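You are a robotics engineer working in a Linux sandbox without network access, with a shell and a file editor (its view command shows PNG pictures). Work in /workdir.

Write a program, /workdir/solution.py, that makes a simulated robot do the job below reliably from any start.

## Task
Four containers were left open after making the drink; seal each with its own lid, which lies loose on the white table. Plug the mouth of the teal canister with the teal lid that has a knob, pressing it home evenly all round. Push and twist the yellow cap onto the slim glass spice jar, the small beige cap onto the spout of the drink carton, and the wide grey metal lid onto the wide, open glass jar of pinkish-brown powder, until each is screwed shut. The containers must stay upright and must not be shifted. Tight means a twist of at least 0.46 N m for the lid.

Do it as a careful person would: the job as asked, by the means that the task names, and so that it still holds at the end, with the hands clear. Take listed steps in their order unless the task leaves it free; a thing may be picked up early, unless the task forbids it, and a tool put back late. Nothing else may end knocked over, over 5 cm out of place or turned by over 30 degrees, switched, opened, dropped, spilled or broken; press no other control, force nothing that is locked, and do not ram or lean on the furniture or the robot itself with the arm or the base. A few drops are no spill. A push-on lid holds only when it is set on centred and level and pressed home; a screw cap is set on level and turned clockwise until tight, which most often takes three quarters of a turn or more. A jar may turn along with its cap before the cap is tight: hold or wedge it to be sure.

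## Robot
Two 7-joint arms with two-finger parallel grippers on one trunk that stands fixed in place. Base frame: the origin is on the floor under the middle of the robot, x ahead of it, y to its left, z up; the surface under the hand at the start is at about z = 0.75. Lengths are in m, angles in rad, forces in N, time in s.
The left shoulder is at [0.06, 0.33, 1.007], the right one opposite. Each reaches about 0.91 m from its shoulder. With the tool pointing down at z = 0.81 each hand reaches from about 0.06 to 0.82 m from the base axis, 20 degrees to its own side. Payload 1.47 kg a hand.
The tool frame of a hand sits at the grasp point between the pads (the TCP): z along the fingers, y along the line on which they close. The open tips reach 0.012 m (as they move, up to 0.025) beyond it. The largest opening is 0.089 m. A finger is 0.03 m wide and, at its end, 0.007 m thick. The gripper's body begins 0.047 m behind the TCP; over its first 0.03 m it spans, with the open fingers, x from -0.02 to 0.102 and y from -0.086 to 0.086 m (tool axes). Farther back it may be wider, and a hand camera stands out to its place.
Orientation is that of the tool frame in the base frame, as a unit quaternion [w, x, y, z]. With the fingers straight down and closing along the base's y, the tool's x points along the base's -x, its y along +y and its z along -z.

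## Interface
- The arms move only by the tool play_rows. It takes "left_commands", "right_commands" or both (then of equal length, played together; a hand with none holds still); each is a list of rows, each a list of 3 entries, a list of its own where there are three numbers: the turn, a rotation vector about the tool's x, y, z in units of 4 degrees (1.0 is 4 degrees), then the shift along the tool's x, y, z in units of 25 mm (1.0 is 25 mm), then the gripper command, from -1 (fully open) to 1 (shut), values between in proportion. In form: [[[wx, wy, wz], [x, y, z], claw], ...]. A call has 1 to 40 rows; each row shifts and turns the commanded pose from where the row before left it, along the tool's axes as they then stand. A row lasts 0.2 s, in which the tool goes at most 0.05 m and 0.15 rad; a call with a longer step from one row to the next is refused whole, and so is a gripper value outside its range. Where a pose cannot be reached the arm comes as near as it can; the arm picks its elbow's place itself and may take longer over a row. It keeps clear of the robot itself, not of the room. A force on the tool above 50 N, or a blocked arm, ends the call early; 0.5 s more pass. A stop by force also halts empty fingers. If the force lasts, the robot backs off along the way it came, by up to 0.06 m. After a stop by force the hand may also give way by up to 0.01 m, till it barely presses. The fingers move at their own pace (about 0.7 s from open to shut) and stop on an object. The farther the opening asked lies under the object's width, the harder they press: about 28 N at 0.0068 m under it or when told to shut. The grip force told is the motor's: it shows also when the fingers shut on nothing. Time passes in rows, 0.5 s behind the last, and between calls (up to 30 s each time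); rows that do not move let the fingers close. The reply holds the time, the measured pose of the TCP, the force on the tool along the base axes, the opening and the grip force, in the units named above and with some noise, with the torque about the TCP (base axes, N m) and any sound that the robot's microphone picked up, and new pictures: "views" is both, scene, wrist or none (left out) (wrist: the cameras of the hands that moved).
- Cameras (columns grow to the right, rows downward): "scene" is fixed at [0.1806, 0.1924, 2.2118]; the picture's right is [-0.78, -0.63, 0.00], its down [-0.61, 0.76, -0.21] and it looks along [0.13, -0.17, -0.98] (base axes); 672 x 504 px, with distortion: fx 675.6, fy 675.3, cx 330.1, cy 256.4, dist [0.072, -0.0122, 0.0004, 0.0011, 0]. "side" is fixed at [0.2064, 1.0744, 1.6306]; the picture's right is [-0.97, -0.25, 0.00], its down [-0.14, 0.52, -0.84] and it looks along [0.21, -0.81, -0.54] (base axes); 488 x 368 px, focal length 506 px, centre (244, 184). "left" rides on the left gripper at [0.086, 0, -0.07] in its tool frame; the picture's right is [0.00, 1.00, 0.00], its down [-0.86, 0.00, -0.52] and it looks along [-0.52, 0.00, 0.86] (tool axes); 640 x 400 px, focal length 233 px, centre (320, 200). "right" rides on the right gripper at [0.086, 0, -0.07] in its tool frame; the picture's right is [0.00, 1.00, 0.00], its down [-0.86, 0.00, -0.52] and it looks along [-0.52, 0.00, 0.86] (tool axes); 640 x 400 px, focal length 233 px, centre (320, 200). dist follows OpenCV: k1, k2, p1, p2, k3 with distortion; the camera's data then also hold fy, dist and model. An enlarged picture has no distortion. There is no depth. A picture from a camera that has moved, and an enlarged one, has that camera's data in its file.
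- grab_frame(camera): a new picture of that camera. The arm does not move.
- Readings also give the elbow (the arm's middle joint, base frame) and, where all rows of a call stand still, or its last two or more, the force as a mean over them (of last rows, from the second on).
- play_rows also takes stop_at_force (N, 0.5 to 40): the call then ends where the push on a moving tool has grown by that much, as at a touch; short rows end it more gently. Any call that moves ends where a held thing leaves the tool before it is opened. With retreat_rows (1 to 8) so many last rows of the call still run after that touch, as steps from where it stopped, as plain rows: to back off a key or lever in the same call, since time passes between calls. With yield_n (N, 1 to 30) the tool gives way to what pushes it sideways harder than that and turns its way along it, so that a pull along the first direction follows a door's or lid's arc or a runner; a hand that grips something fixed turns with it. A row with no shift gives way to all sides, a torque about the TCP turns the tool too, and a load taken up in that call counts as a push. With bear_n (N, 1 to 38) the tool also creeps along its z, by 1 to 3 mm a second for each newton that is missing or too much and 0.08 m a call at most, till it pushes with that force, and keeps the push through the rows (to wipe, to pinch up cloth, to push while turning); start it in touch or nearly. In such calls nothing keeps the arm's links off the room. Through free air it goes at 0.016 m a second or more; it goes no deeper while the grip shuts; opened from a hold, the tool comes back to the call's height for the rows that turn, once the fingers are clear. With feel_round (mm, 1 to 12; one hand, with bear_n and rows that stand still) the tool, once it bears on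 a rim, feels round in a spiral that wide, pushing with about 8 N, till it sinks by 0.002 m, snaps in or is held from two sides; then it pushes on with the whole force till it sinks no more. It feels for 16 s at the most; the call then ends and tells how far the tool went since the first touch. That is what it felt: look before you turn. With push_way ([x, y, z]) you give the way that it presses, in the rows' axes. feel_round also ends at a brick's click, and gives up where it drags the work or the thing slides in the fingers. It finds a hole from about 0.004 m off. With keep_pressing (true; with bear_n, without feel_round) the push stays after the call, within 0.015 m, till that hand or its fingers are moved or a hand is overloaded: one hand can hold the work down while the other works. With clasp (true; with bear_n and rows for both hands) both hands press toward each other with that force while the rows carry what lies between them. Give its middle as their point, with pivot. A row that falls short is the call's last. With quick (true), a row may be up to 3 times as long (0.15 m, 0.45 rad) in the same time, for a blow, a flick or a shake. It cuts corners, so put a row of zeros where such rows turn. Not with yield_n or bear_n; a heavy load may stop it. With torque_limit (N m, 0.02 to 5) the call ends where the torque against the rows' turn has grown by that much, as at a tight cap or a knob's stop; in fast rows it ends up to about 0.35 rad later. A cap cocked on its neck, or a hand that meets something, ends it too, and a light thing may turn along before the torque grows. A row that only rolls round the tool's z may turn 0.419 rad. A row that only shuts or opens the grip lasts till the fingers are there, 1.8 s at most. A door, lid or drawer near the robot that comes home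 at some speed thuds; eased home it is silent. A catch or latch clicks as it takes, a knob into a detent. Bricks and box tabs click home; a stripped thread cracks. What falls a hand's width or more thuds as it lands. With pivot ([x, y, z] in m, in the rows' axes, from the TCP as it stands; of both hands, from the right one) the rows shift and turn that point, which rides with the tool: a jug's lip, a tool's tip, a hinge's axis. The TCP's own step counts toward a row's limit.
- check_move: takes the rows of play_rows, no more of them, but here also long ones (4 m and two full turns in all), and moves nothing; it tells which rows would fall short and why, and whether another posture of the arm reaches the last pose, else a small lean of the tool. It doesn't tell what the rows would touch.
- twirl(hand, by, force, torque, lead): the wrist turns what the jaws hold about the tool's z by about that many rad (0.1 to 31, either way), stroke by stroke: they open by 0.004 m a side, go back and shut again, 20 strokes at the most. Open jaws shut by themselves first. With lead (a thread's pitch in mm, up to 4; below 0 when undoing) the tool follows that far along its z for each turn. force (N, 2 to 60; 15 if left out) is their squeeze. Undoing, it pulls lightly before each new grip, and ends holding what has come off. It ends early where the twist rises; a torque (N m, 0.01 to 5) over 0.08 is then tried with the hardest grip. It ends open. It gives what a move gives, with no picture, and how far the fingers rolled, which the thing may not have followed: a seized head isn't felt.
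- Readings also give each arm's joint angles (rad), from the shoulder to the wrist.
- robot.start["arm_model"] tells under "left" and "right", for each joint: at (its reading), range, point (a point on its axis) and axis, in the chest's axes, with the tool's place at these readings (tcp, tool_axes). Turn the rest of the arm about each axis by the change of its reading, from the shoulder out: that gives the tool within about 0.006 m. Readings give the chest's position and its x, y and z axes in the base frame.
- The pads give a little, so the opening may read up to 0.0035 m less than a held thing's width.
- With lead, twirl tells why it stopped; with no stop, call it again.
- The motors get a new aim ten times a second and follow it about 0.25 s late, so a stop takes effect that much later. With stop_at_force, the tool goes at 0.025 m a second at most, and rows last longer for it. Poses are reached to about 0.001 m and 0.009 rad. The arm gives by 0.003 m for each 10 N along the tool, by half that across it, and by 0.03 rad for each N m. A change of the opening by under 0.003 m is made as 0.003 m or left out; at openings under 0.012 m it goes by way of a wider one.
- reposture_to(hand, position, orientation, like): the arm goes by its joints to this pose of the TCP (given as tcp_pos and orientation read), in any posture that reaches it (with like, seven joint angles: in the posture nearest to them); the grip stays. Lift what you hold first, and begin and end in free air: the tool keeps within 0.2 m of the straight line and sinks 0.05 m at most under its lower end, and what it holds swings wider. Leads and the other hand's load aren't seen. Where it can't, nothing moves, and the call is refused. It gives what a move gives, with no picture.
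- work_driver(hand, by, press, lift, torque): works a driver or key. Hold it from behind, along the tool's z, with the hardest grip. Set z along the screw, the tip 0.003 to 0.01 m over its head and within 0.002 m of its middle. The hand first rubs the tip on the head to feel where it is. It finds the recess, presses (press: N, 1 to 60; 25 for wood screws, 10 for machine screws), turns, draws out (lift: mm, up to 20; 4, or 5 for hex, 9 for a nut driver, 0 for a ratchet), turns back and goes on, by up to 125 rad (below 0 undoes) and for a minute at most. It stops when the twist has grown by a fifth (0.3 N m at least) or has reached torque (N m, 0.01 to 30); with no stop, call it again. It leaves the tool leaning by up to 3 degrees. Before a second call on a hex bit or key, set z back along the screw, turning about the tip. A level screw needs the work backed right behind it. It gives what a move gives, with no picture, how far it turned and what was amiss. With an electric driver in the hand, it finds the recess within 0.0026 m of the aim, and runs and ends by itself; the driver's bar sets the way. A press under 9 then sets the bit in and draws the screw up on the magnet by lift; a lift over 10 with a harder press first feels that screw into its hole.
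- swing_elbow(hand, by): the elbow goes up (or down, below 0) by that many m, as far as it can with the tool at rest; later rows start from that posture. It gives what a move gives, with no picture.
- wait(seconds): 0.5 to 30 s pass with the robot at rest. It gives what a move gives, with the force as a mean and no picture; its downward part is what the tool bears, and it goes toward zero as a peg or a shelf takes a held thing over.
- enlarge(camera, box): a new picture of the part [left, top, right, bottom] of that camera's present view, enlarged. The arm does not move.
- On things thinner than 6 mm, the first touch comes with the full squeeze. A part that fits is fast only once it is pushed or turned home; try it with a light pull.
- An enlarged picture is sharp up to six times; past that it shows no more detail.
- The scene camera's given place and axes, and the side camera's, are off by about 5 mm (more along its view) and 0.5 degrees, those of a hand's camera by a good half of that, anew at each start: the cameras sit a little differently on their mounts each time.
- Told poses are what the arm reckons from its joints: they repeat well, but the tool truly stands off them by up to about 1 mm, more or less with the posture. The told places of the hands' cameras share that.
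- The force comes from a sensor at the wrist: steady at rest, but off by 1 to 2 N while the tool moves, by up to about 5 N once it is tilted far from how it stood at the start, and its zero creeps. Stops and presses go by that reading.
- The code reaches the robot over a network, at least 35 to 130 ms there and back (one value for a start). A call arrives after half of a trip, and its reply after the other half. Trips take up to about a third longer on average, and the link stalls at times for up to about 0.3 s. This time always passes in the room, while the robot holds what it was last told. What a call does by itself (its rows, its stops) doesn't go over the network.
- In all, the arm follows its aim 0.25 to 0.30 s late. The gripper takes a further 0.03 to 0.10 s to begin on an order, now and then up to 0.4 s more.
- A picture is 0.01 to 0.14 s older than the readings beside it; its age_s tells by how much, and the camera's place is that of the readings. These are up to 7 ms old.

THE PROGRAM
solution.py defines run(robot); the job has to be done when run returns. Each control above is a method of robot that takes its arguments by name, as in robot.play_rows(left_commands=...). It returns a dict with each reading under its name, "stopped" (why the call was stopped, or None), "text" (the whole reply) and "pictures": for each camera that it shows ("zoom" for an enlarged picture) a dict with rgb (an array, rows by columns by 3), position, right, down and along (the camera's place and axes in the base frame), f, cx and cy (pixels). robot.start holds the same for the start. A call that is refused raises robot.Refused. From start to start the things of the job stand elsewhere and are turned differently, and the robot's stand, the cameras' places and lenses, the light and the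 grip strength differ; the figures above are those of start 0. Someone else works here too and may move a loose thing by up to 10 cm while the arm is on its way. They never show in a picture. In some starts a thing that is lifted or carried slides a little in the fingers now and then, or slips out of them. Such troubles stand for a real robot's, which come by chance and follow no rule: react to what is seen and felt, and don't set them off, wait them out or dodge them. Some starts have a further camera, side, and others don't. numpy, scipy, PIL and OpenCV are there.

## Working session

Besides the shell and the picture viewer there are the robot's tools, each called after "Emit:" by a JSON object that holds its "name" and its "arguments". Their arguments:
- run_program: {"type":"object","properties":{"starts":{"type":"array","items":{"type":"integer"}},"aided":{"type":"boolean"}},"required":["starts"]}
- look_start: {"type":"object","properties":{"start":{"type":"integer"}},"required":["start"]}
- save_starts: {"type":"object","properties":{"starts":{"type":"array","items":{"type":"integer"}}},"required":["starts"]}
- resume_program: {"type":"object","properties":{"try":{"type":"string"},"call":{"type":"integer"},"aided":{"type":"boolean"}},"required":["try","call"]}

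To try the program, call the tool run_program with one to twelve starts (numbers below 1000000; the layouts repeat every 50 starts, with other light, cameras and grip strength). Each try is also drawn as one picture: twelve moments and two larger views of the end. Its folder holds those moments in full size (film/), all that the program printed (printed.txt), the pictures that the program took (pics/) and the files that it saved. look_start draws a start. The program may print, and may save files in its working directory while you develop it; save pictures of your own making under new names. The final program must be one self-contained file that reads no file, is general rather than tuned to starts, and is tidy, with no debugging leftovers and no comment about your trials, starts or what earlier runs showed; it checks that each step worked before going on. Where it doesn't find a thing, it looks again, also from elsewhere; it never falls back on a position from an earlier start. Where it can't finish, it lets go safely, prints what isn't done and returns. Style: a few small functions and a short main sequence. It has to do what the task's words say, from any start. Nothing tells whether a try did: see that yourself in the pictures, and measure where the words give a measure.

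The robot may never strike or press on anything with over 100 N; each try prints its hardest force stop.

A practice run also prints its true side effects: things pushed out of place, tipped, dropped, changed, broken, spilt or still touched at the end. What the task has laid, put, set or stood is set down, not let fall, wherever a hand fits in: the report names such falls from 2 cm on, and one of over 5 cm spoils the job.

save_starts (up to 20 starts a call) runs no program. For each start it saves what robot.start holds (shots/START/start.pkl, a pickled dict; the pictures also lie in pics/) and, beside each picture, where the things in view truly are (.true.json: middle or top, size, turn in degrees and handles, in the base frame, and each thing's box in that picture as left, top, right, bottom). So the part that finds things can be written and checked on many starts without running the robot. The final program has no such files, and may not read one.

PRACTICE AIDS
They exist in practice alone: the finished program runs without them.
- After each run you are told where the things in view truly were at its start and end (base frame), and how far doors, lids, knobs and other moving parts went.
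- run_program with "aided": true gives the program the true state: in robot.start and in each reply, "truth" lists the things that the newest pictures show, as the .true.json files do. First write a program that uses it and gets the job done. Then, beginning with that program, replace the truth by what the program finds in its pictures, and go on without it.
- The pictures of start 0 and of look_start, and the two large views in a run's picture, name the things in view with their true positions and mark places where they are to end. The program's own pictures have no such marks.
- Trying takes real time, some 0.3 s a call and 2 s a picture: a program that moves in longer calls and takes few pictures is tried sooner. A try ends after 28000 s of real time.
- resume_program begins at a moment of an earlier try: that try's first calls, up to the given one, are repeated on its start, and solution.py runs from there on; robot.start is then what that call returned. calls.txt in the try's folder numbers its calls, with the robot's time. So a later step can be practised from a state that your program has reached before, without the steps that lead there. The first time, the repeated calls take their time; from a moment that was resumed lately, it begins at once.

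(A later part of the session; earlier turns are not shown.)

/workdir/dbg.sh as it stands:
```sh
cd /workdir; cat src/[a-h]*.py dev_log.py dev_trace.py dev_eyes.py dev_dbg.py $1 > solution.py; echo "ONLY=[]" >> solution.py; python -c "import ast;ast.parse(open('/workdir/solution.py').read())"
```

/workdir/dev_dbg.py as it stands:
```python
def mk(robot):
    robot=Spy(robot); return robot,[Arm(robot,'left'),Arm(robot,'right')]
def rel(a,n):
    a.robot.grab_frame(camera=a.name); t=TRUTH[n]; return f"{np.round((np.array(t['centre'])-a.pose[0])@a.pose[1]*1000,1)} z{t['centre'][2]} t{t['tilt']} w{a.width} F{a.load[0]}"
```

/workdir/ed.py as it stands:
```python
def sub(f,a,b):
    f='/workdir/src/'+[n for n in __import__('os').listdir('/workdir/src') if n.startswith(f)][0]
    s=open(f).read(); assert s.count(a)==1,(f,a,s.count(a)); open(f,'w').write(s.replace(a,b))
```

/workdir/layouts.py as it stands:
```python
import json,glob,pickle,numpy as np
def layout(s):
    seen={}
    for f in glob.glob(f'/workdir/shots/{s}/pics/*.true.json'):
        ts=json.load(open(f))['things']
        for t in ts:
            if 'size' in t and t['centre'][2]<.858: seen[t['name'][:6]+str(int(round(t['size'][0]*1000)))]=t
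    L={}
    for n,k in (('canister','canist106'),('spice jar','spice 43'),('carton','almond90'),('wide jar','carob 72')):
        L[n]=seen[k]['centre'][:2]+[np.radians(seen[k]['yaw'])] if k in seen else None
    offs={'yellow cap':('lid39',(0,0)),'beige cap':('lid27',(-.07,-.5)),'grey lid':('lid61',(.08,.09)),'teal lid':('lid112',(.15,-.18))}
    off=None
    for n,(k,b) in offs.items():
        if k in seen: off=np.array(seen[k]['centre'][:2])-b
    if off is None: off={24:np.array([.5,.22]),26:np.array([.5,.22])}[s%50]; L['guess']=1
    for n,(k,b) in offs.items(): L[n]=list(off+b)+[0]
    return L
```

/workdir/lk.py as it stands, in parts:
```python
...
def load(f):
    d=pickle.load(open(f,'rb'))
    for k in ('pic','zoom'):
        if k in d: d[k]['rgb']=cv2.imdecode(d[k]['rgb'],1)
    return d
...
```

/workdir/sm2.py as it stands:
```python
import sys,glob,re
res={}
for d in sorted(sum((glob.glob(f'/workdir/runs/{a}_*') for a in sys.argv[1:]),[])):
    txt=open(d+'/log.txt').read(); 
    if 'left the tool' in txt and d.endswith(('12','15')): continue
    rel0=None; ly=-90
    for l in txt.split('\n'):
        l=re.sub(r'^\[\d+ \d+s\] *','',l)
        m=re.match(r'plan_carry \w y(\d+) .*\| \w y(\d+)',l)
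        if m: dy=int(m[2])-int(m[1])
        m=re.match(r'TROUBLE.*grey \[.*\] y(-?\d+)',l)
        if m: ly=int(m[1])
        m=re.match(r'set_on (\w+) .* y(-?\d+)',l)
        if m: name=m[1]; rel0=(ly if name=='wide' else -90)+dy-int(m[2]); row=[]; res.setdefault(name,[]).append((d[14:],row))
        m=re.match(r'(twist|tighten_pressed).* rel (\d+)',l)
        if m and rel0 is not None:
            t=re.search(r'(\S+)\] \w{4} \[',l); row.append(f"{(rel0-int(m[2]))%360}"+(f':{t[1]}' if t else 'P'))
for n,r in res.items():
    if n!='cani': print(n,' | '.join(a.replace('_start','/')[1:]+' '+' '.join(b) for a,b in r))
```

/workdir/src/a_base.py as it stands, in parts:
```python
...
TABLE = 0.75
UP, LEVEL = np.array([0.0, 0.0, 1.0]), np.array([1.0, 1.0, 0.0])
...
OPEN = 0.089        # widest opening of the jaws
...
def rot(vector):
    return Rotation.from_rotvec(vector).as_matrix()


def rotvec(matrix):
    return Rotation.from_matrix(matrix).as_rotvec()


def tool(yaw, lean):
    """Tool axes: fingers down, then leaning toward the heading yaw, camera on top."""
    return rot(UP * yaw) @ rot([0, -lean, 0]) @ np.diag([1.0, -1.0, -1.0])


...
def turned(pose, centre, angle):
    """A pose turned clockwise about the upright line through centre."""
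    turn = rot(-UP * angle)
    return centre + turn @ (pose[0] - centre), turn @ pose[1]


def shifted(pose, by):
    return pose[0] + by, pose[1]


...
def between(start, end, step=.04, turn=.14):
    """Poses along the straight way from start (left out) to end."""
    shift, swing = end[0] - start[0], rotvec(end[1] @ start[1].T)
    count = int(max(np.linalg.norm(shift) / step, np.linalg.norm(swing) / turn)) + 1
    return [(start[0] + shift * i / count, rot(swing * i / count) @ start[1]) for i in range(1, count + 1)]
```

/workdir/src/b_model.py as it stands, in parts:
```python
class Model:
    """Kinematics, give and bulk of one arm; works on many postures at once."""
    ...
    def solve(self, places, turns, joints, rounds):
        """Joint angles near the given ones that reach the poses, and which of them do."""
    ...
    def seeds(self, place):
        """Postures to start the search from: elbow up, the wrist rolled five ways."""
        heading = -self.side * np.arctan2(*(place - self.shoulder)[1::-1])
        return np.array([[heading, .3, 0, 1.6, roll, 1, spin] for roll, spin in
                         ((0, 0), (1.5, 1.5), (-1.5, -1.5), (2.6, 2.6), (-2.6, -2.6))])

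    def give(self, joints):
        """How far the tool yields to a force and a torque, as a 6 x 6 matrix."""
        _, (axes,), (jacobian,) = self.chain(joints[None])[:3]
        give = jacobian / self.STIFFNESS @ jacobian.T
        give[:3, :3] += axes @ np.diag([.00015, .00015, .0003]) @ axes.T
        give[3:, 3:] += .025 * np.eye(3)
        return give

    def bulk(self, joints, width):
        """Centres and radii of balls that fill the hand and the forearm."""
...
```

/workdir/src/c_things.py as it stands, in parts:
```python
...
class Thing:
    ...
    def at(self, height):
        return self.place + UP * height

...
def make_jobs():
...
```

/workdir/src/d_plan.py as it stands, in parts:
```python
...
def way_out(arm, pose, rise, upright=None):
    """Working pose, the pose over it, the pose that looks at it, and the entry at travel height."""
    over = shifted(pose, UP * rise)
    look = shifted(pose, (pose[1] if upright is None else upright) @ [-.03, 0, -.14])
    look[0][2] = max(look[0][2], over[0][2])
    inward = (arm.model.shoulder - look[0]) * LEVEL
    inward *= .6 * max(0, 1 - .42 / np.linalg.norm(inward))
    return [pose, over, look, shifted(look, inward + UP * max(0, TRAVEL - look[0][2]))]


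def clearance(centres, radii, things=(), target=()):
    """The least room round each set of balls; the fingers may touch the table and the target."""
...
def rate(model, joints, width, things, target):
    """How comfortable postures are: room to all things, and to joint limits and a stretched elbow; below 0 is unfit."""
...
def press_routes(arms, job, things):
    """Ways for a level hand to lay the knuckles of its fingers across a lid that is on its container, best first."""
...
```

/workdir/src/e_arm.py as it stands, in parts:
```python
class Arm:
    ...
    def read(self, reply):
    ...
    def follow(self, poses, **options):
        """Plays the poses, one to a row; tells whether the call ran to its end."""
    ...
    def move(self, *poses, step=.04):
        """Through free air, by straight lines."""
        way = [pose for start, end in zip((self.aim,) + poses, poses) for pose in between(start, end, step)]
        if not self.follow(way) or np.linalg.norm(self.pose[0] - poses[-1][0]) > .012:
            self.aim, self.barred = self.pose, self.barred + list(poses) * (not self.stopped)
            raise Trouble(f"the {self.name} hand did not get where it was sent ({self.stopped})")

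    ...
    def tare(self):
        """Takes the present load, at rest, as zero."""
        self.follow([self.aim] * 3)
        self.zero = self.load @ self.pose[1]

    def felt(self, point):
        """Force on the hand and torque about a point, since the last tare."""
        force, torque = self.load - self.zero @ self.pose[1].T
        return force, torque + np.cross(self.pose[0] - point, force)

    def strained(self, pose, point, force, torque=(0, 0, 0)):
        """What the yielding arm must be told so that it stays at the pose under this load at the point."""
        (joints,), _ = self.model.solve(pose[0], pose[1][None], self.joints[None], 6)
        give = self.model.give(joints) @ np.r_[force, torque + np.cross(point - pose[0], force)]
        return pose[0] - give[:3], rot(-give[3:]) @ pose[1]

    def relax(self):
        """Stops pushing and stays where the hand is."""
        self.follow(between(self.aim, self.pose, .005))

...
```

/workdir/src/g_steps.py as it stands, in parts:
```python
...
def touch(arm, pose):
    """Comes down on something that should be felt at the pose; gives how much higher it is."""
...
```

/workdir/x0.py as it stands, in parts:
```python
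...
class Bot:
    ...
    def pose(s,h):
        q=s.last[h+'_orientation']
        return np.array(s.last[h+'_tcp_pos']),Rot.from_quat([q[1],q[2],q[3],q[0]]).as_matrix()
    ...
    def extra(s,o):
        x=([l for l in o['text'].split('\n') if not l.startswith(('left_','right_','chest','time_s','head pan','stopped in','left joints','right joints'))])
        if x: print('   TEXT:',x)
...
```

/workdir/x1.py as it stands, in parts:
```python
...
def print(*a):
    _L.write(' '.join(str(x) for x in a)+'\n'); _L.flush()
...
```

Emit:
{"name": "run_program", "arguments": {"starts": [106,103,109,114,116,117,118,119,123,126,129,132], "aided": true}}

```text
start 106: the program ran to its end; ended at 566 s after 351 calls; force stops 0; side effects: none; picture: runs/054_start106/film.png
truly, at the start (base frame, m): canister middle [0.289, -0.202, 0.817], turned -176.0 degrees; spice jar middle [0.549, 0.167, 0.8], turned 137.0 degrees; almond drink carton middle [0.445, -0.179, 0.851], turned 56.0 degrees; carob jar middle [0.854, 0.263, 0.801], turned 45.0 degrees; lid middle [0.406, -0.28, 0.755], turned -90.0 degrees; lid middle [0.626, 0.04, 0.772], turned -90.0 degrees; lid middle [0.476, 0.22, 0.759], turned -90.0 degrees
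truly, at the end (base frame, m): canister middle [0.289, -0.203, 0.817], turned -176.0 degrees; spice jar middle [0.548, 0.167, 0.8], turned 123.0 degrees; almond drink carton middle [0.444, -0.178, 0.851], turned 54.0 degrees; carob jar middle [0.854, 0.266, 0.801], turned -3.0 degrees; lid middle [0.289, -0.203, 0.893], turned 53.0 degrees; lid middle [0.444, -0.178, 0.951], turned 1.0 degrees
truly, parts that move: syrup bottle flip lid turns from 0 (shut) to 150 (open) degrees: -0 at the start, -0 to -0 on the way, -0 at the end; kitchen scale tare button slides from 0 (shut) to 2 (open) mm: -0 at the start, -0 to -0 on the way, -0 at the end
canister: sealed
spice jar: sealed
carton: sealed
wide jar: sealed

start 103: the program ran to its end; ended at 549 s after 356 calls; force stops 0; side effects: none; picture: runs/054_start103/film.png
truly, at the start (base frame, m): canister middle [0.397, -0.083, 0.817], turned -64.0 degrees; spice jar middle [0.427, 0.182, 0.8], turned 40.0 degrees; almond drink carton middle [0.597, -0.148, 0.851], turned 130.0 degrees; carob jar middle [0.84, 0.169, 0.801], turned -68.0 degrees; lid middle [0.43, -0.254, 0.755], turned -90.0 degrees; lid middle [0.5, 0.246, 0.759], turned -90.0 degrees
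truly, at the end (base frame, m): canister middle [0.397, -0.083, 0.817], turned -64.0 degrees; spice jar middle [0.425, 0.18, 0.8], turned 25.0 degrees; almond drink carton middle [0.595, -0.147, 0.851], turned 124.0 degrees; carob jar middle [0.841, 0.17, 0.801], turned -101.0 degrees
truly, parts that move: syrup bottle flip lid turns from 0 (shut) to 150 (open) degrees: -0 at the start, -0 to -0 on the way, -0 at the end; kitchen scale tare button slides from 0 (shut) to 2 (open) mm: -0 at the start, -0 to -0 on the way, -0 at the end
canister: sealed
spice jar: sealed
carton: sealed
wide jar: sealed

start 109: the program ran to its end; ended at 615 s after 376 calls; force stops 0; side effects: none; picture: runs/054_start109/film.png
truly, at the start (base frame, m): canister middle [0.478, -0.133, 0.817], turned 120.0 degrees; spice jar middle [0.83, 0.232, 0.8], turned -39.0 degrees; almond drink carton middle [0.801, -0.284, 0.851], turned -33.0 degrees; carob jar middle [0.8, 0.119, 0.801], turned 40.0 degrees
truly, at the end (base frame, m): canister middle [0.478, -0.133, 0.817], turned 120.0 degrees; spice jar middle [0.831, 0.233, 0.8], turned -136.0 degrees; almond drink carton middle [0.799, -0.283, 0.851], turned -83.0 degrees; carob jar middle [0.798, 0.12, 0.801], turned 8.0 degrees
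truly, parts that move: kitchen scale tare button slides from 0 (shut) to 2 (open) mm: -0 at the start, -0 to -0 on the way, -0 at the end; syrup bottle flip lid turns from 0 (shut) to 150 (open) degrees: -0 at the start, -0 to -0 on the way, -0 at the end
canister: sealed
spice jar: not done: the yellow cap is on, but did not prove to be tight
carton: not done: the beige cap is on, but did not prove to be tight
wide jar: sealed

start 114: the program ran to its end; ended at 596 s after 370 calls; force stops 0; side effects: none; picture: runs/054_start114/film.png
truly, at the start (base frame, m): canister middle [0.369, -0.117, 0.817], turned 66.0 degrees; spice jar middle [0.358, 0.09, 0.8], turned -123.0 degrees; almond drink carton middle [0.597, -0.121, 0.851], turned 5.0 degrees; carob jar middle [0.674, 0.381, 0.801], turned 51.0 degrees; lid middle [0.427, -0.23, 0.755], turned -90.0 degrees; lid middle [0.497, 0.27, 0.759], turned -90.0 degrees
truly, at the end (base frame, m): canister middle [0.369, -0.116, 0.817], turned 66.0 degrees; spice jar middle [0.357, 0.091, 0.8], turned -149.0 degrees; almond drink carton middle [0.595, -0.12, 0.851], turned 2.0 degrees; carob jar middle [0.675, 0.382, 0.801], turned 19.0 degrees
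truly, parts that move: syrup bottle flip lid turns from 0 (shut) to 150 (open) degrees: -0 at the start, -0 to -0 on the way, -0 at the end; kitchen scale tare button slides from 0 (shut) to 2 (open) mm: -0 at the start, -0 to -0 on the way, -0 at the end
canister: sealed
spice jar: sealed
carton: sealed
wide jar: sealed

start 116: the program ran to its end; ended at 590 s after 386 calls; force stops 0; side effects: none; picture: runs/054_start116/film.png
truly, at the start (base frame, m): canister middle [0.381, -0.007, 0.817], turned -160.0 degrees; spice jar middle [0.643, 0.334, 0.8], turned -106.0 degrees; almond drink carton middle [0.372, -0.162, 0.851], turned 9.0 degrees; carob jar middle [0.806, 0.233, 0.801], turned -63.0 degrees; lid middle [0.45, 0.269, 0.759], turned -90.0 degrees
truly, at the end (base frame, m): canister middle [0.38, -0.006, 0.817], turned -160.0 degrees; spice jar middle [0.642, 0.333, 0.8], turned -124.0 degrees; almond drink carton middle [0.369, -0.164, 0.851], turned -2.0 degrees; carob jar middle [0.806, 0.231, 0.801], turned -95.0 degrees; lid middle [0.369, -0.164, 0.951], turned 17.0 degrees
truly, parts that move: syrup bottle flip lid turns from 0 (shut) to 150 (open) degrees: -0 at the start, -0 to -0 on the way, -0 at the end; kitchen scale tare button slides from 0 (shut) to 2 (open) mm: -0 at the start, -0 to -0 on the way, -0 at the end
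canister: sealed
spice jar: sealed
carton: sealed
wide jar: sealed

start 117: the program ran to its end; ended at 580 s after 375 calls; force stops 0; side effects: none; picture: runs/054_start117/film.png
truly, at the start (base frame, m): canister middle [0.354, -0.051, 0.817], turned 107.0 degrees; spice jar middle [0.631, -0.102, 0.8], turned 42.0 degrees; almond drink carton middle [0.44, -0.181, 0.851], turned -19.0 degrees; carob jar middle [0.768, 0.123, 0.801], turned 40.0 degrees; lid middle [0.51, -0.33, 0.755], turned -90.0 degrees; lid middle [0.58, 0.17, 0.759], turned -90.0 degrees
truly, at the end (base frame, m): canister middle [0.354, -0.051, 0.817], turned 107.0 degrees; spice jar middle [0.633, -0.103, 0.8], turned 28.0 degrees; almond drink carton middle [0.44, -0.18, 0.851], turned -25.0 degrees; carob jar middle [0.768, 0.124, 0.801], turned 7.0 degrees; lid middle [0.44, -0.18, 0.951], turned 104.0 degrees
truly, parts that move: kitchen scale tare button slides from 0 (shut) to 2 (open) mm: -0 at the start, -0 to -0 on the way, -0 at the end; syrup bottle flip lid turns from 0 (shut) to 150 (open) degrees: -0 at the start, -0 to -0 on the way, -0 at the end
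canister: sealed
spice jar: sealed
carton: sealed
wide jar: sealed

start 118: the program ran to its end; ended at 616 s after 412 calls; force stops 0; side effects: none; picture: runs/054_start118/film.png
truly, at the start (base frame, m): canister middle [0.447, 0.029, 0.817], turned -123.0 degrees; spice jar middle [0.45, -0.089, 0.8], turned -71.0 degrees; almond drink carton middle [0.614, -0.264, 0.851], turned -18.0 degrees; carob jar middle [0.808, 0.157, 0.801], turned -3.0 degrees; lid middle [0.473, -0.28, 0.755], turned -90.0 degrees; lid middle [0.543, 0.22, 0.759], turned -90.0 degrees
truly, at the end (base frame, m): canister middle [0.447, 0.029, 0.817], turned -123.0 degrees; spice jar middle [0.453, -0.087, 0.8], turned -88.0 degrees; almond drink carton middle [0.614, -0.265, 0.851], turned -21.0 degrees; carob jar middle [0.81, 0.16, 0.801], turned -51.0 degrees; lid middle [0.614, -0.265, 0.951], turned -5.0 degrees
truly, parts that move: syrup bottle flip lid turns from 0 (shut) to 150 (open) degrees: -0 at the start, -0 to -0 on the way, -0 at the end; kitchen scale tare button slides from 0 (shut) to 2 (open) mm: -0 at the start, -0 to -0 on the way, -0 at the end
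canister: sealed
spice jar: sealed
carton: sealed
wide jar: sealed

start 119: the program ran to its end; ended at 605 s after 401 calls; force stops 0; side effects: none; picture: runs/054_start119/film.png
truly, at the start (base frame, m): canister middle [0.468, -0.084, 0.817], turned 178.0 degrees; spice jar middle [0.452, 0.061, 0.8], turned 107.0 degrees; almond drink carton middle [0.66, -0.272, 0.851], turned -151.0 degrees; carob jar middle [0.817, 0.1, 0.801], turned -71.0 degrees; lid middle [0.479, 0.12, 0.759], turned -90.0 degrees; lid middle [0.409, -0.38, 0.755], turned -90.0 degrees
truly, at the end (base frame, m): canister middle [0.468, -0.084, 0.817], turned 179.0 degrees; spice jar middle [0.45, 0.06, 0.8], turned 93.0 degrees; almond drink carton middle [0.659, -0.274, 0.851], turned -155.0 degrees; carob jar middle [0.816, 0.102, 0.801], turned -104.0 degrees
truly, parts that move: kitchen scale tare button slides from 0 (shut) to 2 (open) mm: -0 at the start, -0 to -0 on the way, -0 at the end; syrup bottle flip lid turns from 0 (shut) to 150 (open) degrees: -0 at the start, -0 to -0 on the way, -0 at the end
canister: sealed
spice jar: sealed
carton: sealed
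wide jar: sealed

start 123: the program ran to its end; ended at 602 s after 385 calls; force stops 0; side effects: none; picture: runs/054_start123/film.png
truly, at the start (base frame, m): canister middle [0.354, -0.011, 0.817], turned 90.0 degrees; spice jar middle [0.334, 0.19, 0.8], turned -148.0 degrees; almond drink carton middle [0.436, -0.149, 0.851], turned -59.0 degrees; carob jar middle [0.845, 0.277, 0.801], turned 165.0 degrees; lid middle [0.45, 0.243, 0.759], turned -90.0 degrees; lid middle [0.38, -0.257, 0.755], turned -90.0 degrees
truly, at the end (base frame, m): canister middle [0.354, -0.011, 0.817], turned 90.0 degrees; spice jar middle [0.334, 0.191, 0.8], turned -161.0 degrees; almond drink carton middle [0.436, -0.15, 0.851], turned -63.0 degrees; carob jar middle [0.842, 0.283, 0.801], turned 66.0 degrees; lid middle [0.436, -0.15, 0.951], turned 111.0 degrees; lid middle [0.334, 0.191, 0.845], turned -54.0 degrees
truly, parts that move: syrup bottle flip lid turns from 0 (shut) to 150 (open) degrees: -0 at the start, -0 to -0 on the way, -0 at the end; kitchen scale tare button slides from 0 (shut) to 2 (open) mm: -0 at the start, -0 to -0 on the way, -0 at the end
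canister: sealed
spice jar: sealed
carton: sealed
wide jar: sealed

start 126: the program ran to its end; ended at 783 s after 497 calls; force stops 0; side effects: none; picture: runs/054_start126/film.png
truly, at the start (base frame, m): canister middle [0.463, 0.017, 0.817], turned -55.0 degrees; spice jar middle [0.729, 0.208, 0.8], turned -137.0 degrees; almond drink carton middle [0.389, -0.264, 0.851], turned 6.0 degrees; carob jar middle [0.786, 0.343, 0.801], turned -66.0 degrees; lid middle [0.509, -0.28, 0.755], turned -90.0 degrees
truly, at the end (base frame, m): canister middle [0.462, 0.017, 0.817], turned -55.0 degrees; spice jar middle [0.732, 0.207, 0.8], turned 137.0 degrees; almond drink carton middle [0.388, -0.264, 0.851], turned 3.0 degrees; carob jar middle [0.787, 0.341, 0.801], turned -112.0 degrees; lid middle [0.388, -0.264, 0.951], turned 26.0 degrees
truly, parts that move: kitchen scale tare button slides from 0 (shut) to 2 (open) mm: -0 at the start, -0 to -0 on the way, -0 at the end; syrup bottle flip lid turns from 0 (shut) to 150 (open) degrees: -0 at the start, -0 to -0 on the way, -0 at the end
canister: sealed
spice jar: not done: the yellow cap is on, but did not prove to be tight
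carton: sealed
wide jar: sealed

start 129: the program ran to its end; ended at 1095 s after 741 calls; force stops 0; side effects: none; picture: runs/054_start129/film.png
truly, at the start (base frame, m): canister middle [0.333, 0.112, 0.817], turned 154.0 degrees; spice jar middle [0.773, 0.198, 0.8], turned 106.0 degrees; almond drink carton middle [0.366, -0.032, 0.851], turned -142.0 degrees; carob jar middle [0.933, 0.316, 0.801], turned 1.0 degrees; lid middle [0.537, 0.27, 0.759], turned -90.0 degrees; lid middle [0.617, 0.36, 0.757], turned -90.0 degrees
truly, at the end (base frame, m): canister middle [0.333, 0.112, 0.817], turned 154.0 degrees; spice jar middle [0.773, 0.198, 0.8], turned 85.0 degrees; almond drink carton middle [0.365, -0.032, 0.851], turned -143.0 degrees; carob jar middle [0.915, 0.297, 0.801], turned -19.0 degrees
truly, parts that move: syrup bottle flip lid turns from 0 (shut) to 150 (open) degrees: -0 at the start, -0 to -0 on the way, -0 at the end; kitchen scale tare button slides from 0 (shut) to 2 (open) mm: -0 at the start, -0 to -0 on the way, -0 at the end
canister: sealed
spice jar: sealed
carton: sealed
wide jar: not done: the left hand did not get where it was sent (stopped in row 1 (left hand): the held thing left the tool; the commanded pose is now the measured one)

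start 132: the program ran to its end; ended at 714 s after 436 calls; force stops 0; side effects: none; picture: runs/054_start132/film.png
truly, at the start (base frame, m): canister middle [0.405, -0.099, 0.817], turned -63.0 degrees; spice jar middle [0.537, 0.035, 0.8], turned 111.0 degrees; almond drink carton middle [0.514, -0.357, 0.851], turned -56.0 degrees; carob jar middle [0.789, 0.203, 0.801], turned -105.0 degrees; lid middle [0.473, -0.23, 0.755], turned -90.0 degrees
truly, at the end (base frame, m): canister middle [0.405, -0.098, 0.817], turned -63.0 degrees; spice jar middle [0.537, 0.037, 0.8], turned 95.0 degrees; almond drink carton middle [0.515, -0.358, 0.851], turned -58.0 degrees; carob jar middle [0.79, 0.206, 0.801], turned 160.0 degrees; lid middle [0.515, -0.358, 0.951], turned -63.0 degrees
truly, parts that move: syrup bottle flip lid turns from 0 (shut) to 150 (open) degrees: -0 at the start, -0 to -0 on the way, -0 at the end; kitchen scale tare button slides from 0 (shut) to 2 (open) mm: -0 at the start, -0 to -0 on the way, -0 at the end
canister: sealed
spice jar: sealed
carton: sealed
wide jar: not done: the grey lid is on, but did not prove to be tight
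```

```bash
cd /workdir; awk '/plan_carry/{n++} n>=4' runs/054_start129/log.txt | grep -v -E "search|peck" | cut -c1-175 | head -70
```

```text
[292 458s] plan_carry l y10 l0.95 s0.0 1.0 | l y10 l0.95 s0.6 0.5 z0.90
[296 467s]    locate wide jar [ 1.4 -0.4] 0.40
[298 469s]    locate wide jar [2.2 0.3] 0.42
[300 471s]    locate grey lid [ 2.4 -1.1] 0.44
[302 473s]    locate grey lid [ 1.5 -0.1] 0.44
[310 484s]    in_hand [-0.3  0.3 -1.6] 0.39 err [ 1.2  0.8 -1.3] tilt 0
[317 494s] set_on wide [934 316 802] y1 t0
[323 503s]    locate grey lid [1.2 0.3] 0.43 stroke wide [935 317 801] y-3 t0 grey [935 317 852] y-125 t0 rel 238.0
[331 515s]    locate grey lid [1.7 0.5] 0.44 stroke wide [935 317 801] y-4 t0 grey [935 317 851] y-158 t0 rel 206.0
[341 529s]    locate grey lid [1.  0.9] 0.42 stroke wide [935 316 801] y-7 t0 grey [935 316 851] y167 t0 rel 174.0
[351 543s]    locate grey lid [1.  1.1] 0.43 stroke wide [936 317 801] y-14 t0 grey [936 317 851] y132 t0 rel 146.0
[361 557s]    locate grey lid [ 1.1 -0.2] 0.43 stroke wide [935 316 801] y-15 t0 grey [935 316 850] y98 t0 rel 113.0
[371 571s]    locate grey lid [1.1 0.2] 0.44 stroke wide [936 316 801] y-18 t0 grey [936 316 850] y64 t0 rel 82.0
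[380 585s]    locate grey lid [1.6 0.4] 0.43 stroke wide [936 317 801] y-21 t0 grey [936 317 850] y30 t0 rel 51.0
[389 597s] twist False turned 4.5 tq [0.03, 0.09, 0.08, 0.08, 0.01] wide [935 316 801] y-22 t0 grey [935 316 849] y13 t0 rel 35.0
[391 598s]    locate grey lid [ 1.7 -0. ] 0.47
[394 607s] press_routes l y-15 l0 s0.1 0.2
[397 615s]    POSTURE left 2.08 [-2.793 -1.497  1.772  1.182 -0.086 -1.08   1.405] [-0.713   0.1763  0.4774  2.4151 -0.5967 -1.0212  0.2375]
[398 617s]    TEXT: play_rows ['left hand out of reach, approached as far as the arm can: row 3 (row 3: joint 1 at its end (1 is at the shoulder); short by 0.029 m and 0.0 rad
[400 618s]    TEXT: play_rows ['left hand out of reach, approached as far as the arm can: row 2 (row 2: joint 1 at its end (1 is at the shoulder); short by 0.029 m and 0.0 rad
[403 626s] TROUBLE grey lid False the left hand did not get where it was sent (None)
[431 672s]    locate grey lid [-0.2 -0.4] 0.41
[433 674s]    locate grey lid [1.3 0.5] 0.45
[441 684s] twist False turned 4.5 tq [0.03, 0.09, 0.08, 0.08, 0.01] wide [935 316 801] y-22 t0 grey [935 316 849] y13 t0 rel 35.0
[443 685s]    locate grey lid [1.2 0.2] 0.45
[446 696s] press_routes []
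[446 696s] tighten_pressed None 
[446 696s] plan_teamwork None
[446 696s] TROUBLE grey lid False the hands have no room to tighten the grey lid
[462 723s]    locate grey lid [ 1.4 -0.1] 0.40
[464 725s]    locate grey lid [1.3 0.4] 0.45
[470 733s] twist False turned 4.5 tq [0.03, 0.09, 0.08, 0.08, 0.01] wide [935 316 801] y-22 t0 grey [935 316 849] y13 t0 rel 35.0
[472 734s]    locate grey lid [1.6 0.1] 0.46
[475 743s] press_routes []
[475 743s] tighten_pressed None 
[475 743s] plan_teamwork None
[475 743s] TROUBLE grey lid False the hands have no room to tighten the grey lid
[499 775s] plan_carry l y10 l0.95 s0.0 1.2 | l y10 l0.95 s0.6 0.6 z0.92
[504 789s]    locate grey lid [3.2 0.3] 0.35
[506 790s]    locate grey lid [3.1 0.2] 0.32
[515 808s] TROUBLE grey lid False the grey lid is not between the fingers
[527 823s] plan_carry l y10 l0.95 s0.0 1.3 | l y10 l0.95 s0.6 0.6 z0.92
[532 835s]    locate grey lid [ 0.1 -2.4] 0.33
[534 836s]    locate grey lid [2.6 1.3] 0.31
[542 845s]    in_hand [  2.9   0.6 -10.1] 0.38 err [ 0.2 -0.2  2.3] tilt 0
[573 882s]    in_hand [-1.4  0.4 -8.3] 0.40 err [1.  0.3 0.1] tilt 0
[709 1043s] TROUBLE grey lid False the grey lid does not go onto the wide jar
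[721 1059s] plan_carry l y0 l0.95 s0.0 1.5 | l y0 l0.95 s0.4 0.8 z0.92
[724 1069s]    POSTURE left 1.10 [ 0.297  0.667 -0.538  1.689 -1.14  -0.328  1.304] [-0.1235 -0.0767  0.1144  2.3308 -0.1978 -0.0644  0.1992]
[726 1071s]    locate grey lid [ 2.8 -0.6] 0.32
[728 1072s]    locate grey lid [ 2.8 -0.7] 0.31
[735 1082s]    in_hand [  2.4   0.3 -11.7] 0.38 err [ 1.1 -0.   0.1] tilt 0
[737 1084s]    TEXT: play_rows ['stopped in row 1 (left hand): the held thing left the tool; the commanded pose is now the measured one']
[741 1095s] TROUBLE grey lid False the left hand did not get where it was sent (stopped in row 1 (left hand): the held thing left the tool; the commanded pose is now the measu
```

```bash
cd /workdir; python sm2.py 054; grep -h -E "PR at|press_routes|press " runs/054_start132/log.txt | cut -c1-150
```

```text
spic 54/103 243:0.08 256:[0.57 | 54/106 245:0.02 257:0.68 | 54/109 185:0.06 194P | 54/114 230:0.02 259:0.62 | 54/116 243:0.01 261:0.61 | 54/117 243:0.05 256:[0.56 | 54/118 244:0.05 260:0.54 | 54/119 242:0.0 256:0.54 | 54/123 241:0.07 254:[0.59 | 54/126 243:0.02 250P | 54/129 243:0.03 258:0.58 | 54/132 246:0.07 258:[0.53
cart 54/103 254:0.05 269:0.62 | 54/106 251:0.15 267:0.55 | 54/109 251:0.1 268:0.38 | 54/114 326:0.17 344:0.55 | 54/116 249:0.08 271:0.62 | 54/117 257:0.12 275:0.54 | 54/118 261:0.19 272:0.57 | 54/119 257:0.22 271:0.54 | 54/123 256:0.24 270:0.63 | 54/126 257:0.17 270:0.63 | 54/129 109:0.19 124:0.54 | 54/132 260:0.11 273:0.62
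wide 54/103 244:0.14 257P | 54/106 122:-0.04 147P | 54/109 97:0.09 113P | 54/114 243:0.08 256P | 54/116 196:0.14 206P | 54/117 332:0.13 343P | 54/118 233:0.01 251P | 54/119 271:0.07 285P | 54/123 232:0.08 257P | 54/126 247:0.16 258P | 54/129 234:0.01 234:0.01 234:0.01 | 54/132 245:0.11 258P
[67 111s] press 0.02
[357 567s] press_routes l y-50 l0 s0.3 0.9
[371 597s] press -0.15
[372 597s]    PR at [789.7 206.7] steer [-1.4 -1.6] wide [788 204 801] y-125 t0 grey [788 204 849] y-5 t0 rel 120.0
[383 619s] press -0.18
[384 619s]    PR at [788.6 205.2] steer [ 0.4 -1.4] wide [788 205 801] y-138 t0 grey [788 205 849] y-21 t0 rel 117.0
[395 639s] press -0.09
[396 639s]    PR at [789.  205.8] steer [-0.3 -1.4] wide [788 205 801] y-154 t0 grey [788 205 849] y-37 t0 rel 117.0
[407 661s] press -0.10
[408 661s]    PR at [787.9 205.9] steer [ 0.4 -2.3] wide [789 204 801] y-170 t0 grey [789 204 849] y-53 t0 rel 117.0
[419 682s] press -0.05
[420 682s]    PR at [788.2 206.6] steer [-0.3 -2.6] wide [789 204 801] y175 t0 grey [789 204 849] y-68 t0 rel 117.0
[431 704s] press -0.04
[432 704s]    PR at [788.5 206.5] steer [-0.4 -2.3] wide [790 206 801] y160 t0 grey [790 206 849] y-83 t0 rel 117.0
```

```bash
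cd /workdir; grep -E "^\[(4[89][0-9]|52[0-9]) .*search" runs/054_start129/log.txt | cut -c1-100 | tail -9; cat > p6.py <<'E'
import time,sys
exec(''.join(open(f'src/{n}.py').read() for n in ('a_base','b_model','c_things','d_plan')))
from layouts import *
class A:
    def __init__(s,st,n): s.name=n; s.model=Model(st,n); s.barred=[]
def setup(s,k):
    st=pickle.load(open(f'shots/{s}/start.pkl','rb')); arms=[A(st,'left'),A(st,'right')]; L=layout(s)
    jobs=make_jobs(); things=[t for j in jobs for t in (j.lid,j.container)]
    for t in things: t.place=np.r_[L[t.name][:2],TABLE]; t.yaw=L[t.name][2]
    for j in jobs[:k+1]: j.lid.place=j.container.at(j.seat)
    return arms,jobs[k],things
if __name__=='__main__':
  for s in map(int,sys.argv[1:]):
    r=press_routes(*setup(s,3))
    print(s,len(r),end=' ')
    for x in r[:1]: print(f'{x.arm.name[0]} y{np.degrees(x.yaw):.0f} s{x.stroke} {x.score:.1f} q2 {np.abs(x.joints[:,1]).min():.2f} q6 {np.abs(x.joints[:,5]).min():.2f}',x.joints[0].round(1),x.joints[-1].round(1),end='')
    print()
E
python p6.py 29 33 12 28 8 22 32 0 14 15
```

```text
[487 757s]    search grey lid 0.13 False [-707. -629.]
[487 757s]    search wide jar 0.06 False [  46. -146.]
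[487 757s]    search grey lid 0.13 False [ 4. -2.]
[499 775s]    search grey lid 0.13 False [-359.  166.]
[499 775s]    search wide jar 0.10 False [7. 1.]
[499 775s]    search grey lid 0.17 True [ -5. -11.]
[527 823s]    search grey lid 0.17 False [-356.  166.]
[527 823s]    search wide jar 0.11 False [ 4. -2.]
[527 823s]    search grey lid 0.26 True [ -8. -14.]
29 3 l y-20 s0.15 0.1 q2 0.65 q6 0.02 [-0.3  1.9  2.2  0.6 -0.7  0.3 -1.6] [-1.5  0.6  1.4  2.4 -0.6 -0.7 -0.3]
33 8 l y-30 s0.15 0.5 q2 1.28 q6 0.01 [-0.5  1.8  1.7  0.8 -0.1  0.4 -1.8] [-1.6  1.3  1.8  2.5  0.2 -0.4 -1.4]
12 6 l y-35 s0.15 0.5 q2 1.31 q6 0.02 [-0.4  1.8  1.6  0.8  0.   0.4 -1.8] [-1.6  1.3  1.8  2.5  0.3 -0.3 -1.5]
28 7 l y-40 s0.15 0.7 q2 1.31 q6 0.03 [-0.5  1.7  1.4  0.9  0.3  0.5 -1.9] [-1.6  1.3  1.9  2.4  0.6 -0.1 -1.8]
8 8 l y-40 s0.15 0.8 q2 1.32 q6 0.02 [-0.6  1.7  1.4  1.   0.3  0.4 -2. ] [-1.6  1.3  1.9  2.4  0.6 -0.2 -1.8]
22 13 l y-45 s0.15 0.8 q2 1.30 q6 0.01 [-0.5  1.7  1.4  1.1  0.4  0.4 -2. ] [-1.6  1.3  1.9  2.4  0.7 -0.1 -1.9]
32 17 l y-60 s0.3 0.9 q2 0.06 q6 0.75 [-0.5  1.4  0.8  0.9  0.9  1.2 -2.1] [-1.8  0.1  1.5  2.2  1.6  1.4 -2.2]
0 18 l y-60 s0.3 0.9 q2 1.24 q6 0.17 [-0.5  1.6  1.3  1.1  0.3  0.8 -1.9] [-1.6  1.2  1.9  2.4  0.6  0.2 -1.8]
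14 46 l y90 s0.3 1.0 q2 0.45 q6 1.38 [ 0.5  0.9 -0.3  1.6 -1.4  1.4  2.5] [ 0.8  0.4 -0.3  1.6 -1.2  2.   2.1]
15 35 l y-75 s0.3 1.0 q2 0.14 q6 1.13 [-0.3  1.3  0.5  1.   1.1  1.5 -2.1] [-0.9  0.1  0.6  2.1  1.5  1.6 -2.2]
```

```bash
cd /workdir; python - <<'E'
from ed import sub
sub('d','inward = (arm.model.shoulder - look[0]) * LEVEL','inward = (arm.model.shoulder - look[0] + .2 * pose[1][:, 2]) * LEVEL       # from the wrist')
E
python p6.py 29 33 12 28 8 22 32 0 14 15; cat > p7.py <<'E'
from p6 import *
arms,job,things=setup(29,3); m=arms[0].model; lid=job.lid; print(m.low.round(2),m.high.round(2))
others=[t for t in things if t not in (lid,job.container)]
for yaw in range(-40,41,10):
    axes=tool(np.radians(yaw),1.55); p=lid.at(lid.height)+axes@[.017,0,.014]
    j,ok=m.solve(p,axes[None],m.seeds(p),40); r=rate(m,j,.038,others,[lid]); c,rad=m.bulk(j,.038); cl=clearance(c,rad,others,[lid])
    print(yaw,[f'{j[i].round(1).tolist()} r{r[i]:.1f} c{cl[i]*1000:.0f}' for i in np.argsort(-r-9*ok)[:2] if ok[i]])
E
python p7.py
```

```text
29 3 l y-20 s0.15 0.1 q2 0.83 q6 0.02 [-0.3  1.9  2.2  0.6 -0.7  0.3 -1.6] [-1.1  0.8  1.2  2.  -0.5 -0.6 -0.4]
33 12 l y30 s0.15 0.6 q2 1.28 q6 0.00 [ 0.6  1.8 -1.7  1.  -0.2 -0.   2.1] [ 1.4  1.3 -1.7  2.1 -0.5 -0.2  1.7]
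12 13 l y30 s0.3 0.7 q2 1.25 q6 0.02 [ 0.6  1.9 -1.9  1.  -0.4 -0.2  2.4] [ 1.5  1.2 -1.7  2.  -0.7 -0.1  1.9]
28 7 l y-40 s0.15 0.8 q2 1.28 q6 0.02 [-0.5  1.7  1.4  0.9  0.3  0.5 -1.9] [-1.3  1.3  1.8  2.1  0.6 -0.1 -1.8]
8 8 l y-40 s0.15 0.8 q2 1.28 q6 0.02 [-0.6  1.7  1.4  1.   0.3  0.4 -2. ] [-1.3  1.3  1.8  2.1  0.6 -0.2 -1.8]
22 17 l y-45 s0.15 0.8 q2 1.27 q6 0.01 [-0.5  1.7  1.4  1.1  0.4  0.4 -2. ] [-1.2  1.3  1.8  2.1  0.7 -0.1 -1.9]
32 22 l y-60 s0.3 0.9 q2 0.38 q6 0.75 [-0.5  1.4  0.8  0.9  0.9  1.2 -2.1] [-1.4  0.4  1.3  2.   1.5  1.  -2.2]
0 20 l y35 s0.3 0.9 q2 0.45 q6 0.42 [ 1.1  1.3 -1.1  1.4 -1.5  0.4  2.7] [ 1.8  0.5 -1.3  2.  -1.4  1.   2.2]
14 48 l y90 s0.3 1.0 q2 0.33 q6 1.38 [ 0.5  0.9 -0.3  1.6 -1.4  1.4  2.5] [ 0.8  0.3 -0.3  1.8 -1.2  1.9  2.2]
15 35 l y-75 s0.3 1.0 q2 0.20 q6 1.13 [-0.3  1.3  0.5  1.   1.1  1.5 -2.1] [-0.8  0.2  0.6  2.   1.5  1.4 -2.2]
[-3.05 -2.02 -3.05 -0.05 -3.05 -1.66 -3.05] [3.05 2.06 3.05 3.16 3.05 3.11 3.05]
-40 []
-30 ['[-0.3, 1.8, 1.7, 0.6, 0.0, 0.3, -1.9] r0.3 c59', '[-0.3, 1.9, 2.1, 0.5, -0.6, 0.3, -1.6] r0.2 c38']
-20 ['[-0.3, 2.0, 2.1, 0.7, -0.8, 0.1, -1.5] r0.2 c27', '[-0.2, 2.0, 2.2, 0.6, -0.9, 0.1, -1.4] r0.1 c22']
-10 ['[-0.1, 1.9, 2.3, 0.5, -0.9, -0.1, -1.4] r0.2 c23']
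0 ['[0.2, 1.4, -0.5, 0.6, -2.9, 0.4, -2.9] r0.3 c52', '[-0.2, 1.4, 0.5, 0.6, 3.0, 0.4, 2.8] r0.0 c52']
10 ['[0.2, 2.0, -2.2, 0.5, 0.9, -0.1, 1.4] r0.2 c21', '[0.2, 2.0, -2.3, 0.5, 1.0, -0.1, 1.3] r0.2 c20']
20 ['[0.3, 2.0, -2.2, 0.6, 0.9, 0.1, 1.4] r-0.4 c-2', '[0.3, 1.9, -2.0, 0.7, 0.6, 0.1, 1.5] r-0.4 c-2']
30 ['[0.3, 1.9, -2.1, 0.4, 0.5, 0.4, 1.7] r-1.2 c-22', '[0.3, 1.7, -1.6, 0.5, -0.2, 0.4, 1.9] r-1.2 c-22']
40 []
```

```bash
cd /workdir; python - <<'E'
from ed import sub
sub('f2','if on_top[1] > found[lid][1]:','if job.turned > 1 or on_top[1] > found[lid][1]:')
E
cat > d1.py <<'E'
def run(robot):
    robot,(a,b)=mk(robot); a.claw=1-2*.038/OPEN
    robot.grab_frame(camera='left'); c=np.array(TRUTH['grey lid']['centre'])+UP*.0075
    base=a.pose; a.move(shifted(a.pose,UP*.008)); touch(a,base); pose=a.pose; extra=np.zeros((2,3)); heading=np.cross(pose[1][:,1],UP)
    steady=min(.028/a.model.give(a.joints)[2,2],34); print('steady',steady,a.joints)
    def play(forces,angles,tag):
        way=[]
        for f,an in zip(forces,angles):
            push,roll=extra@rot(UP*an); way.append(a.strained(turned(pose,c,an),c,UP*f+push,roll))
        a.follow(between(a.aim,way[0],.005)+way[1:]+way[-1:]*3); F,T=a.felt(c); robot.grab_frame(camera='left')
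        print(tag,F.round(1),T.round(2),'rot',rotvec(a.pose[1]@pose[1].T).round(3),'jar',TRUTH['wide jar']['yaw'],'q',a.joints.round(2) if tag=='tw' else '')
        return F,T
    for f in (14,steady,steady):
        F,T=play([f],[0],'pre'); extra+=[UP*f-F,-(T@heading)*heading]
    r=np.arange(24); play(np.interp(r,[0,3,14,19],[steady,45,45,steady]),.24*np.interp(r,[3,14,23],[0,.7,1]),'tw')
    for an in (.27,.30,.27,.24): play([steady],[an],f'{an}')
    a.relax()
E
sh dbg.sh d1.py
```

```text
(no output)
```

Emit:
{"name": "resume_program", "arguments": {"try": "054_start132", "call": 384, "aided": true}}

```text
start 132: the program ran to its end; ended at 645 s after 22 calls; force stops 0; side effects: carob jar/cap is still touched; picture: runs/055_start132/film.png
truly, at the start (base frame, m): canister middle [0.405, -0.099, 0.817], turned -63.0 degrees; spice jar middle [0.537, 0.035, 0.8], turned 111.0 degrees; almond drink carton middle [0.514, -0.357, 0.851], turned -56.0 degrees; carob jar middle [0.789, 0.203, 0.801], turned -105.0 degrees; lid middle [0.473, -0.23, 0.755], turned -90.0 degrees
truly, at the end (base frame, m): canister middle [0.405, -0.098, 0.817], turned -63.0 degrees; spice jar middle [0.537, 0.037, 0.8], turned 95.0 degrees; almond drink carton middle [0.515, -0.358, 0.851], turned -58.0 degrees; carob jar middle [0.789, 0.208, 0.801], turned -151.0 degrees; lid middle [0.789, 0.208, 0.849], turned -33.0 degrees; small dish middle [0.817, 0.09, 0.763], turned -90.0 degrees; painted mug middle [0.893, -0.048, 0.801], turned -90.0 degrees; syrup bottle flip lid middle [1.075, 0.17, 0.921], turned to -0.0 degrees (shut 0.0, open 150.0); syrup bottle middle [1.075, 0.17, 0.833], turned -96.0 degrees; lid middle [0.537, 0.037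, 0.845], turned 82.0 degrees; lid middle [0.515, -0.358, 0.951], turned -63.0 degrees; kitchen scale middle [0.755, 0.55, 0.759], turned -87.0 degrees; teaspoon middle [0.813, -0.15, 0.757], turned -90.0 degrees; lid middle [1.05, 0.48, 0.859], turned -82.0 degrees; almonds jar middle [1.05, 0.48, 0.806], turned -82.0 degrees; cereal bowl middle [0.998, -0.16, 0.784], turned -90.0 degrees
truly, parts that move: syrup bottle flip lid turns from 0 (shut) to 150 (open) degrees: -0 at the start, -0 to -0 on the way, -0 at the end; kitchen scale tare button slides from 0 (shut) to 2 (open) mm: -0 at the start, -0 to -0 on the way, -0 at the end
steady 33.255004189667076 [-0.78   1.705  1.433  1.302  0.079  0.644 -1.808]
pre [ 1.5 -0.8 14.9] [ 0.03  0.03 -0.02] rot [ 0.    -0.     0.002] jar -138.0 q 
pre [ 1.8  0.3 33.1] [ 0.07  0.09 -0.07] rot [0.006 0.001 0.   ] jar -138.0 q 
pre [-1.3  0.9 33.8] [ 0.07  0.07 -0.06] rot [0.006 0.001 0.   ] jar -138.0 q 
tw [-0.7  3.1 31.8] [-0.09 -0.09 -0.02] rot [ 0.007  0.003 -0.224] jar -150.0 q [-0.56  1.7   1.42  0.82  0.06  1.13 -1.77]
0.27 [-3.1  3.6 32.6] [-0.11 -0.1  -0.19] rot [ 0.008  0.003 -0.261] jar -152.0 q 
0.3 [13.4  2.7 30.4] [-0.06 -0.3  -0.42] rot [ 0.009 -0.013 -0.286] jar -153.0 q 
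0.27 [ 6.8  5.  28.4] [-0.07  0.04 -0.48] rot [ 0.006 -0.001 -0.268] jar -152.0 q 
0.24 [ 5.   4.  30.6] [-0.04  0.02 -0.55] rot [ 0.006 -0.001 -0.242] jar -151.0 q
```

```bash
cd /workdir; cat > d1.py <<'E'
def run(robot):
    robot,(a,b)=mk(robot); a.claw=1-2*.038/OPEN
    robot.grab_frame(camera='left'); c=np.array(TRUTH['grey lid']['centre'])+UP*.0075
    a.move(shifted(a.pose,UP*.008)); a.tare(); p=a.pose
    for an in (0,.12,.24,.27,.3,.24,0,-.15):
        a.move(turned(p,c,an)); a.follow([a.aim]*3); F,T=a.felt(c); print(an,F.round(1),T.round(2),a.load.round(2).tolist())
E
sh dbg.sh d1.py
```

```text
(no output)
```

Emit:
{"name": "resume_program", "arguments": {"try": "054_start132", "call": 384, "aided": true}}

```text
start 132: the program ran to its end; ended at 640 s after 19 calls; force stops 0; side effects: none; picture: runs/056_start132/film.png
truly, at the start (base frame, m): canister middle [0.405, -0.099, 0.817], turned -63.0 degrees; spice jar middle [0.537, 0.035, 0.8], turned 111.0 degrees; almond drink carton middle [0.514, -0.357, 0.851], turned -56.0 degrees; carob jar middle [0.789, 0.203, 0.801], turned -105.0 degrees; lid middle [0.473, -0.23, 0.755], turned -90.0 degrees
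truly, at the end (base frame, m): canister middle [0.405, -0.098, 0.817], turned -63.0 degrees; spice jar middle [0.537, 0.037, 0.8], turned 95.0 degrees; almond drink carton middle [0.515, -0.358, 0.851], turned -58.0 degrees; carob jar middle [0.788, 0.205, 0.801], turned -138.0 degrees; lid middle [0.788, 0.205, 0.849], turned -21.0 degrees; small dish middle [0.817, 0.09, 0.763], turned -90.0 degrees; painted mug middle [0.893, -0.048, 0.801], turned -90.0 degrees; syrup bottle flip lid middle [1.075, 0.17, 0.921], turned to -0.0 degrees (shut 0.0, open 150.0); syrup bottle middle [1.075, 0.17, 0.833], turned -96.0 degrees; lid middle [0.537, 0.037, 0.845], turned 82.0 degrees; lid middle [0.515, -0.358, 0.951], turned -63.0 degrees; kitchen scale middle [0.755, 0.55, 0.759], turned -87.0 degrees; lid middle [1.05, 0.48, 0.859], turned -82.0 degrees; teaspoon middle [0.813, -0.15, 0.757], turned -90.0 degrees; almonds jar middle [1.05, 0.48, 0.806], turned -82.0 degrees; cereal bowl middle [0.998, -0.16, 0.784], turned -90.0 degrees
truly, parts that move: syrup bottle flip lid turns from 0 (shut) to 150 (open) degrees: -0 at the start, -0 to -0 on the way, -0 at the end
0 [ 0.2 -0.   0.1] [-0.    0.   -0.02] [[8.7, -6.5, 0.7], [0.14, 0.01, -0.84]]
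0.12 [ 1.1  1.  -0.6] [-0.11  0.01 -0.17] [[8.8, -6.5, 0.0], [0.04, -0.03, -1.01]]
0.24 [ 2.   1.9 -1.3] [-0.24  0.02 -0.3 ] [[8.7, -6.4, -0.7], [-0.07, -0.05, -1.15]]
0.27 [ 2.1  1.9 -1.6] [-0.29  0.02 -0.3 ] [[8.6, -6.6, -1.0], [-0.13, -0.06, -1.16]]
0.3 [ 2.8  2.2 -1.6] [-0.29  0.05 -0.4 ] [[9.0, -6.5, -1.0], [-0.12, -0.05, -1.26]]
0.24 [ 1.9  1.8 -1.3] [-0.24  0.02 -0.29] [[8.6, -6.5, -0.7], [-0.08, -0.05, -1.14]]
0 [-0.2 -0.  -0.4] [-0.08 -0.03  0.03] [[8.3, -6.5, 0.2], [0.06, -0.02, -0.79]]
-0.15 [-0.8 -1.2  0.5] [ 0.06 -0.    0.19] [[8.6, -6.4, 1.1], [0.18, 0.05, -0.61]]
```

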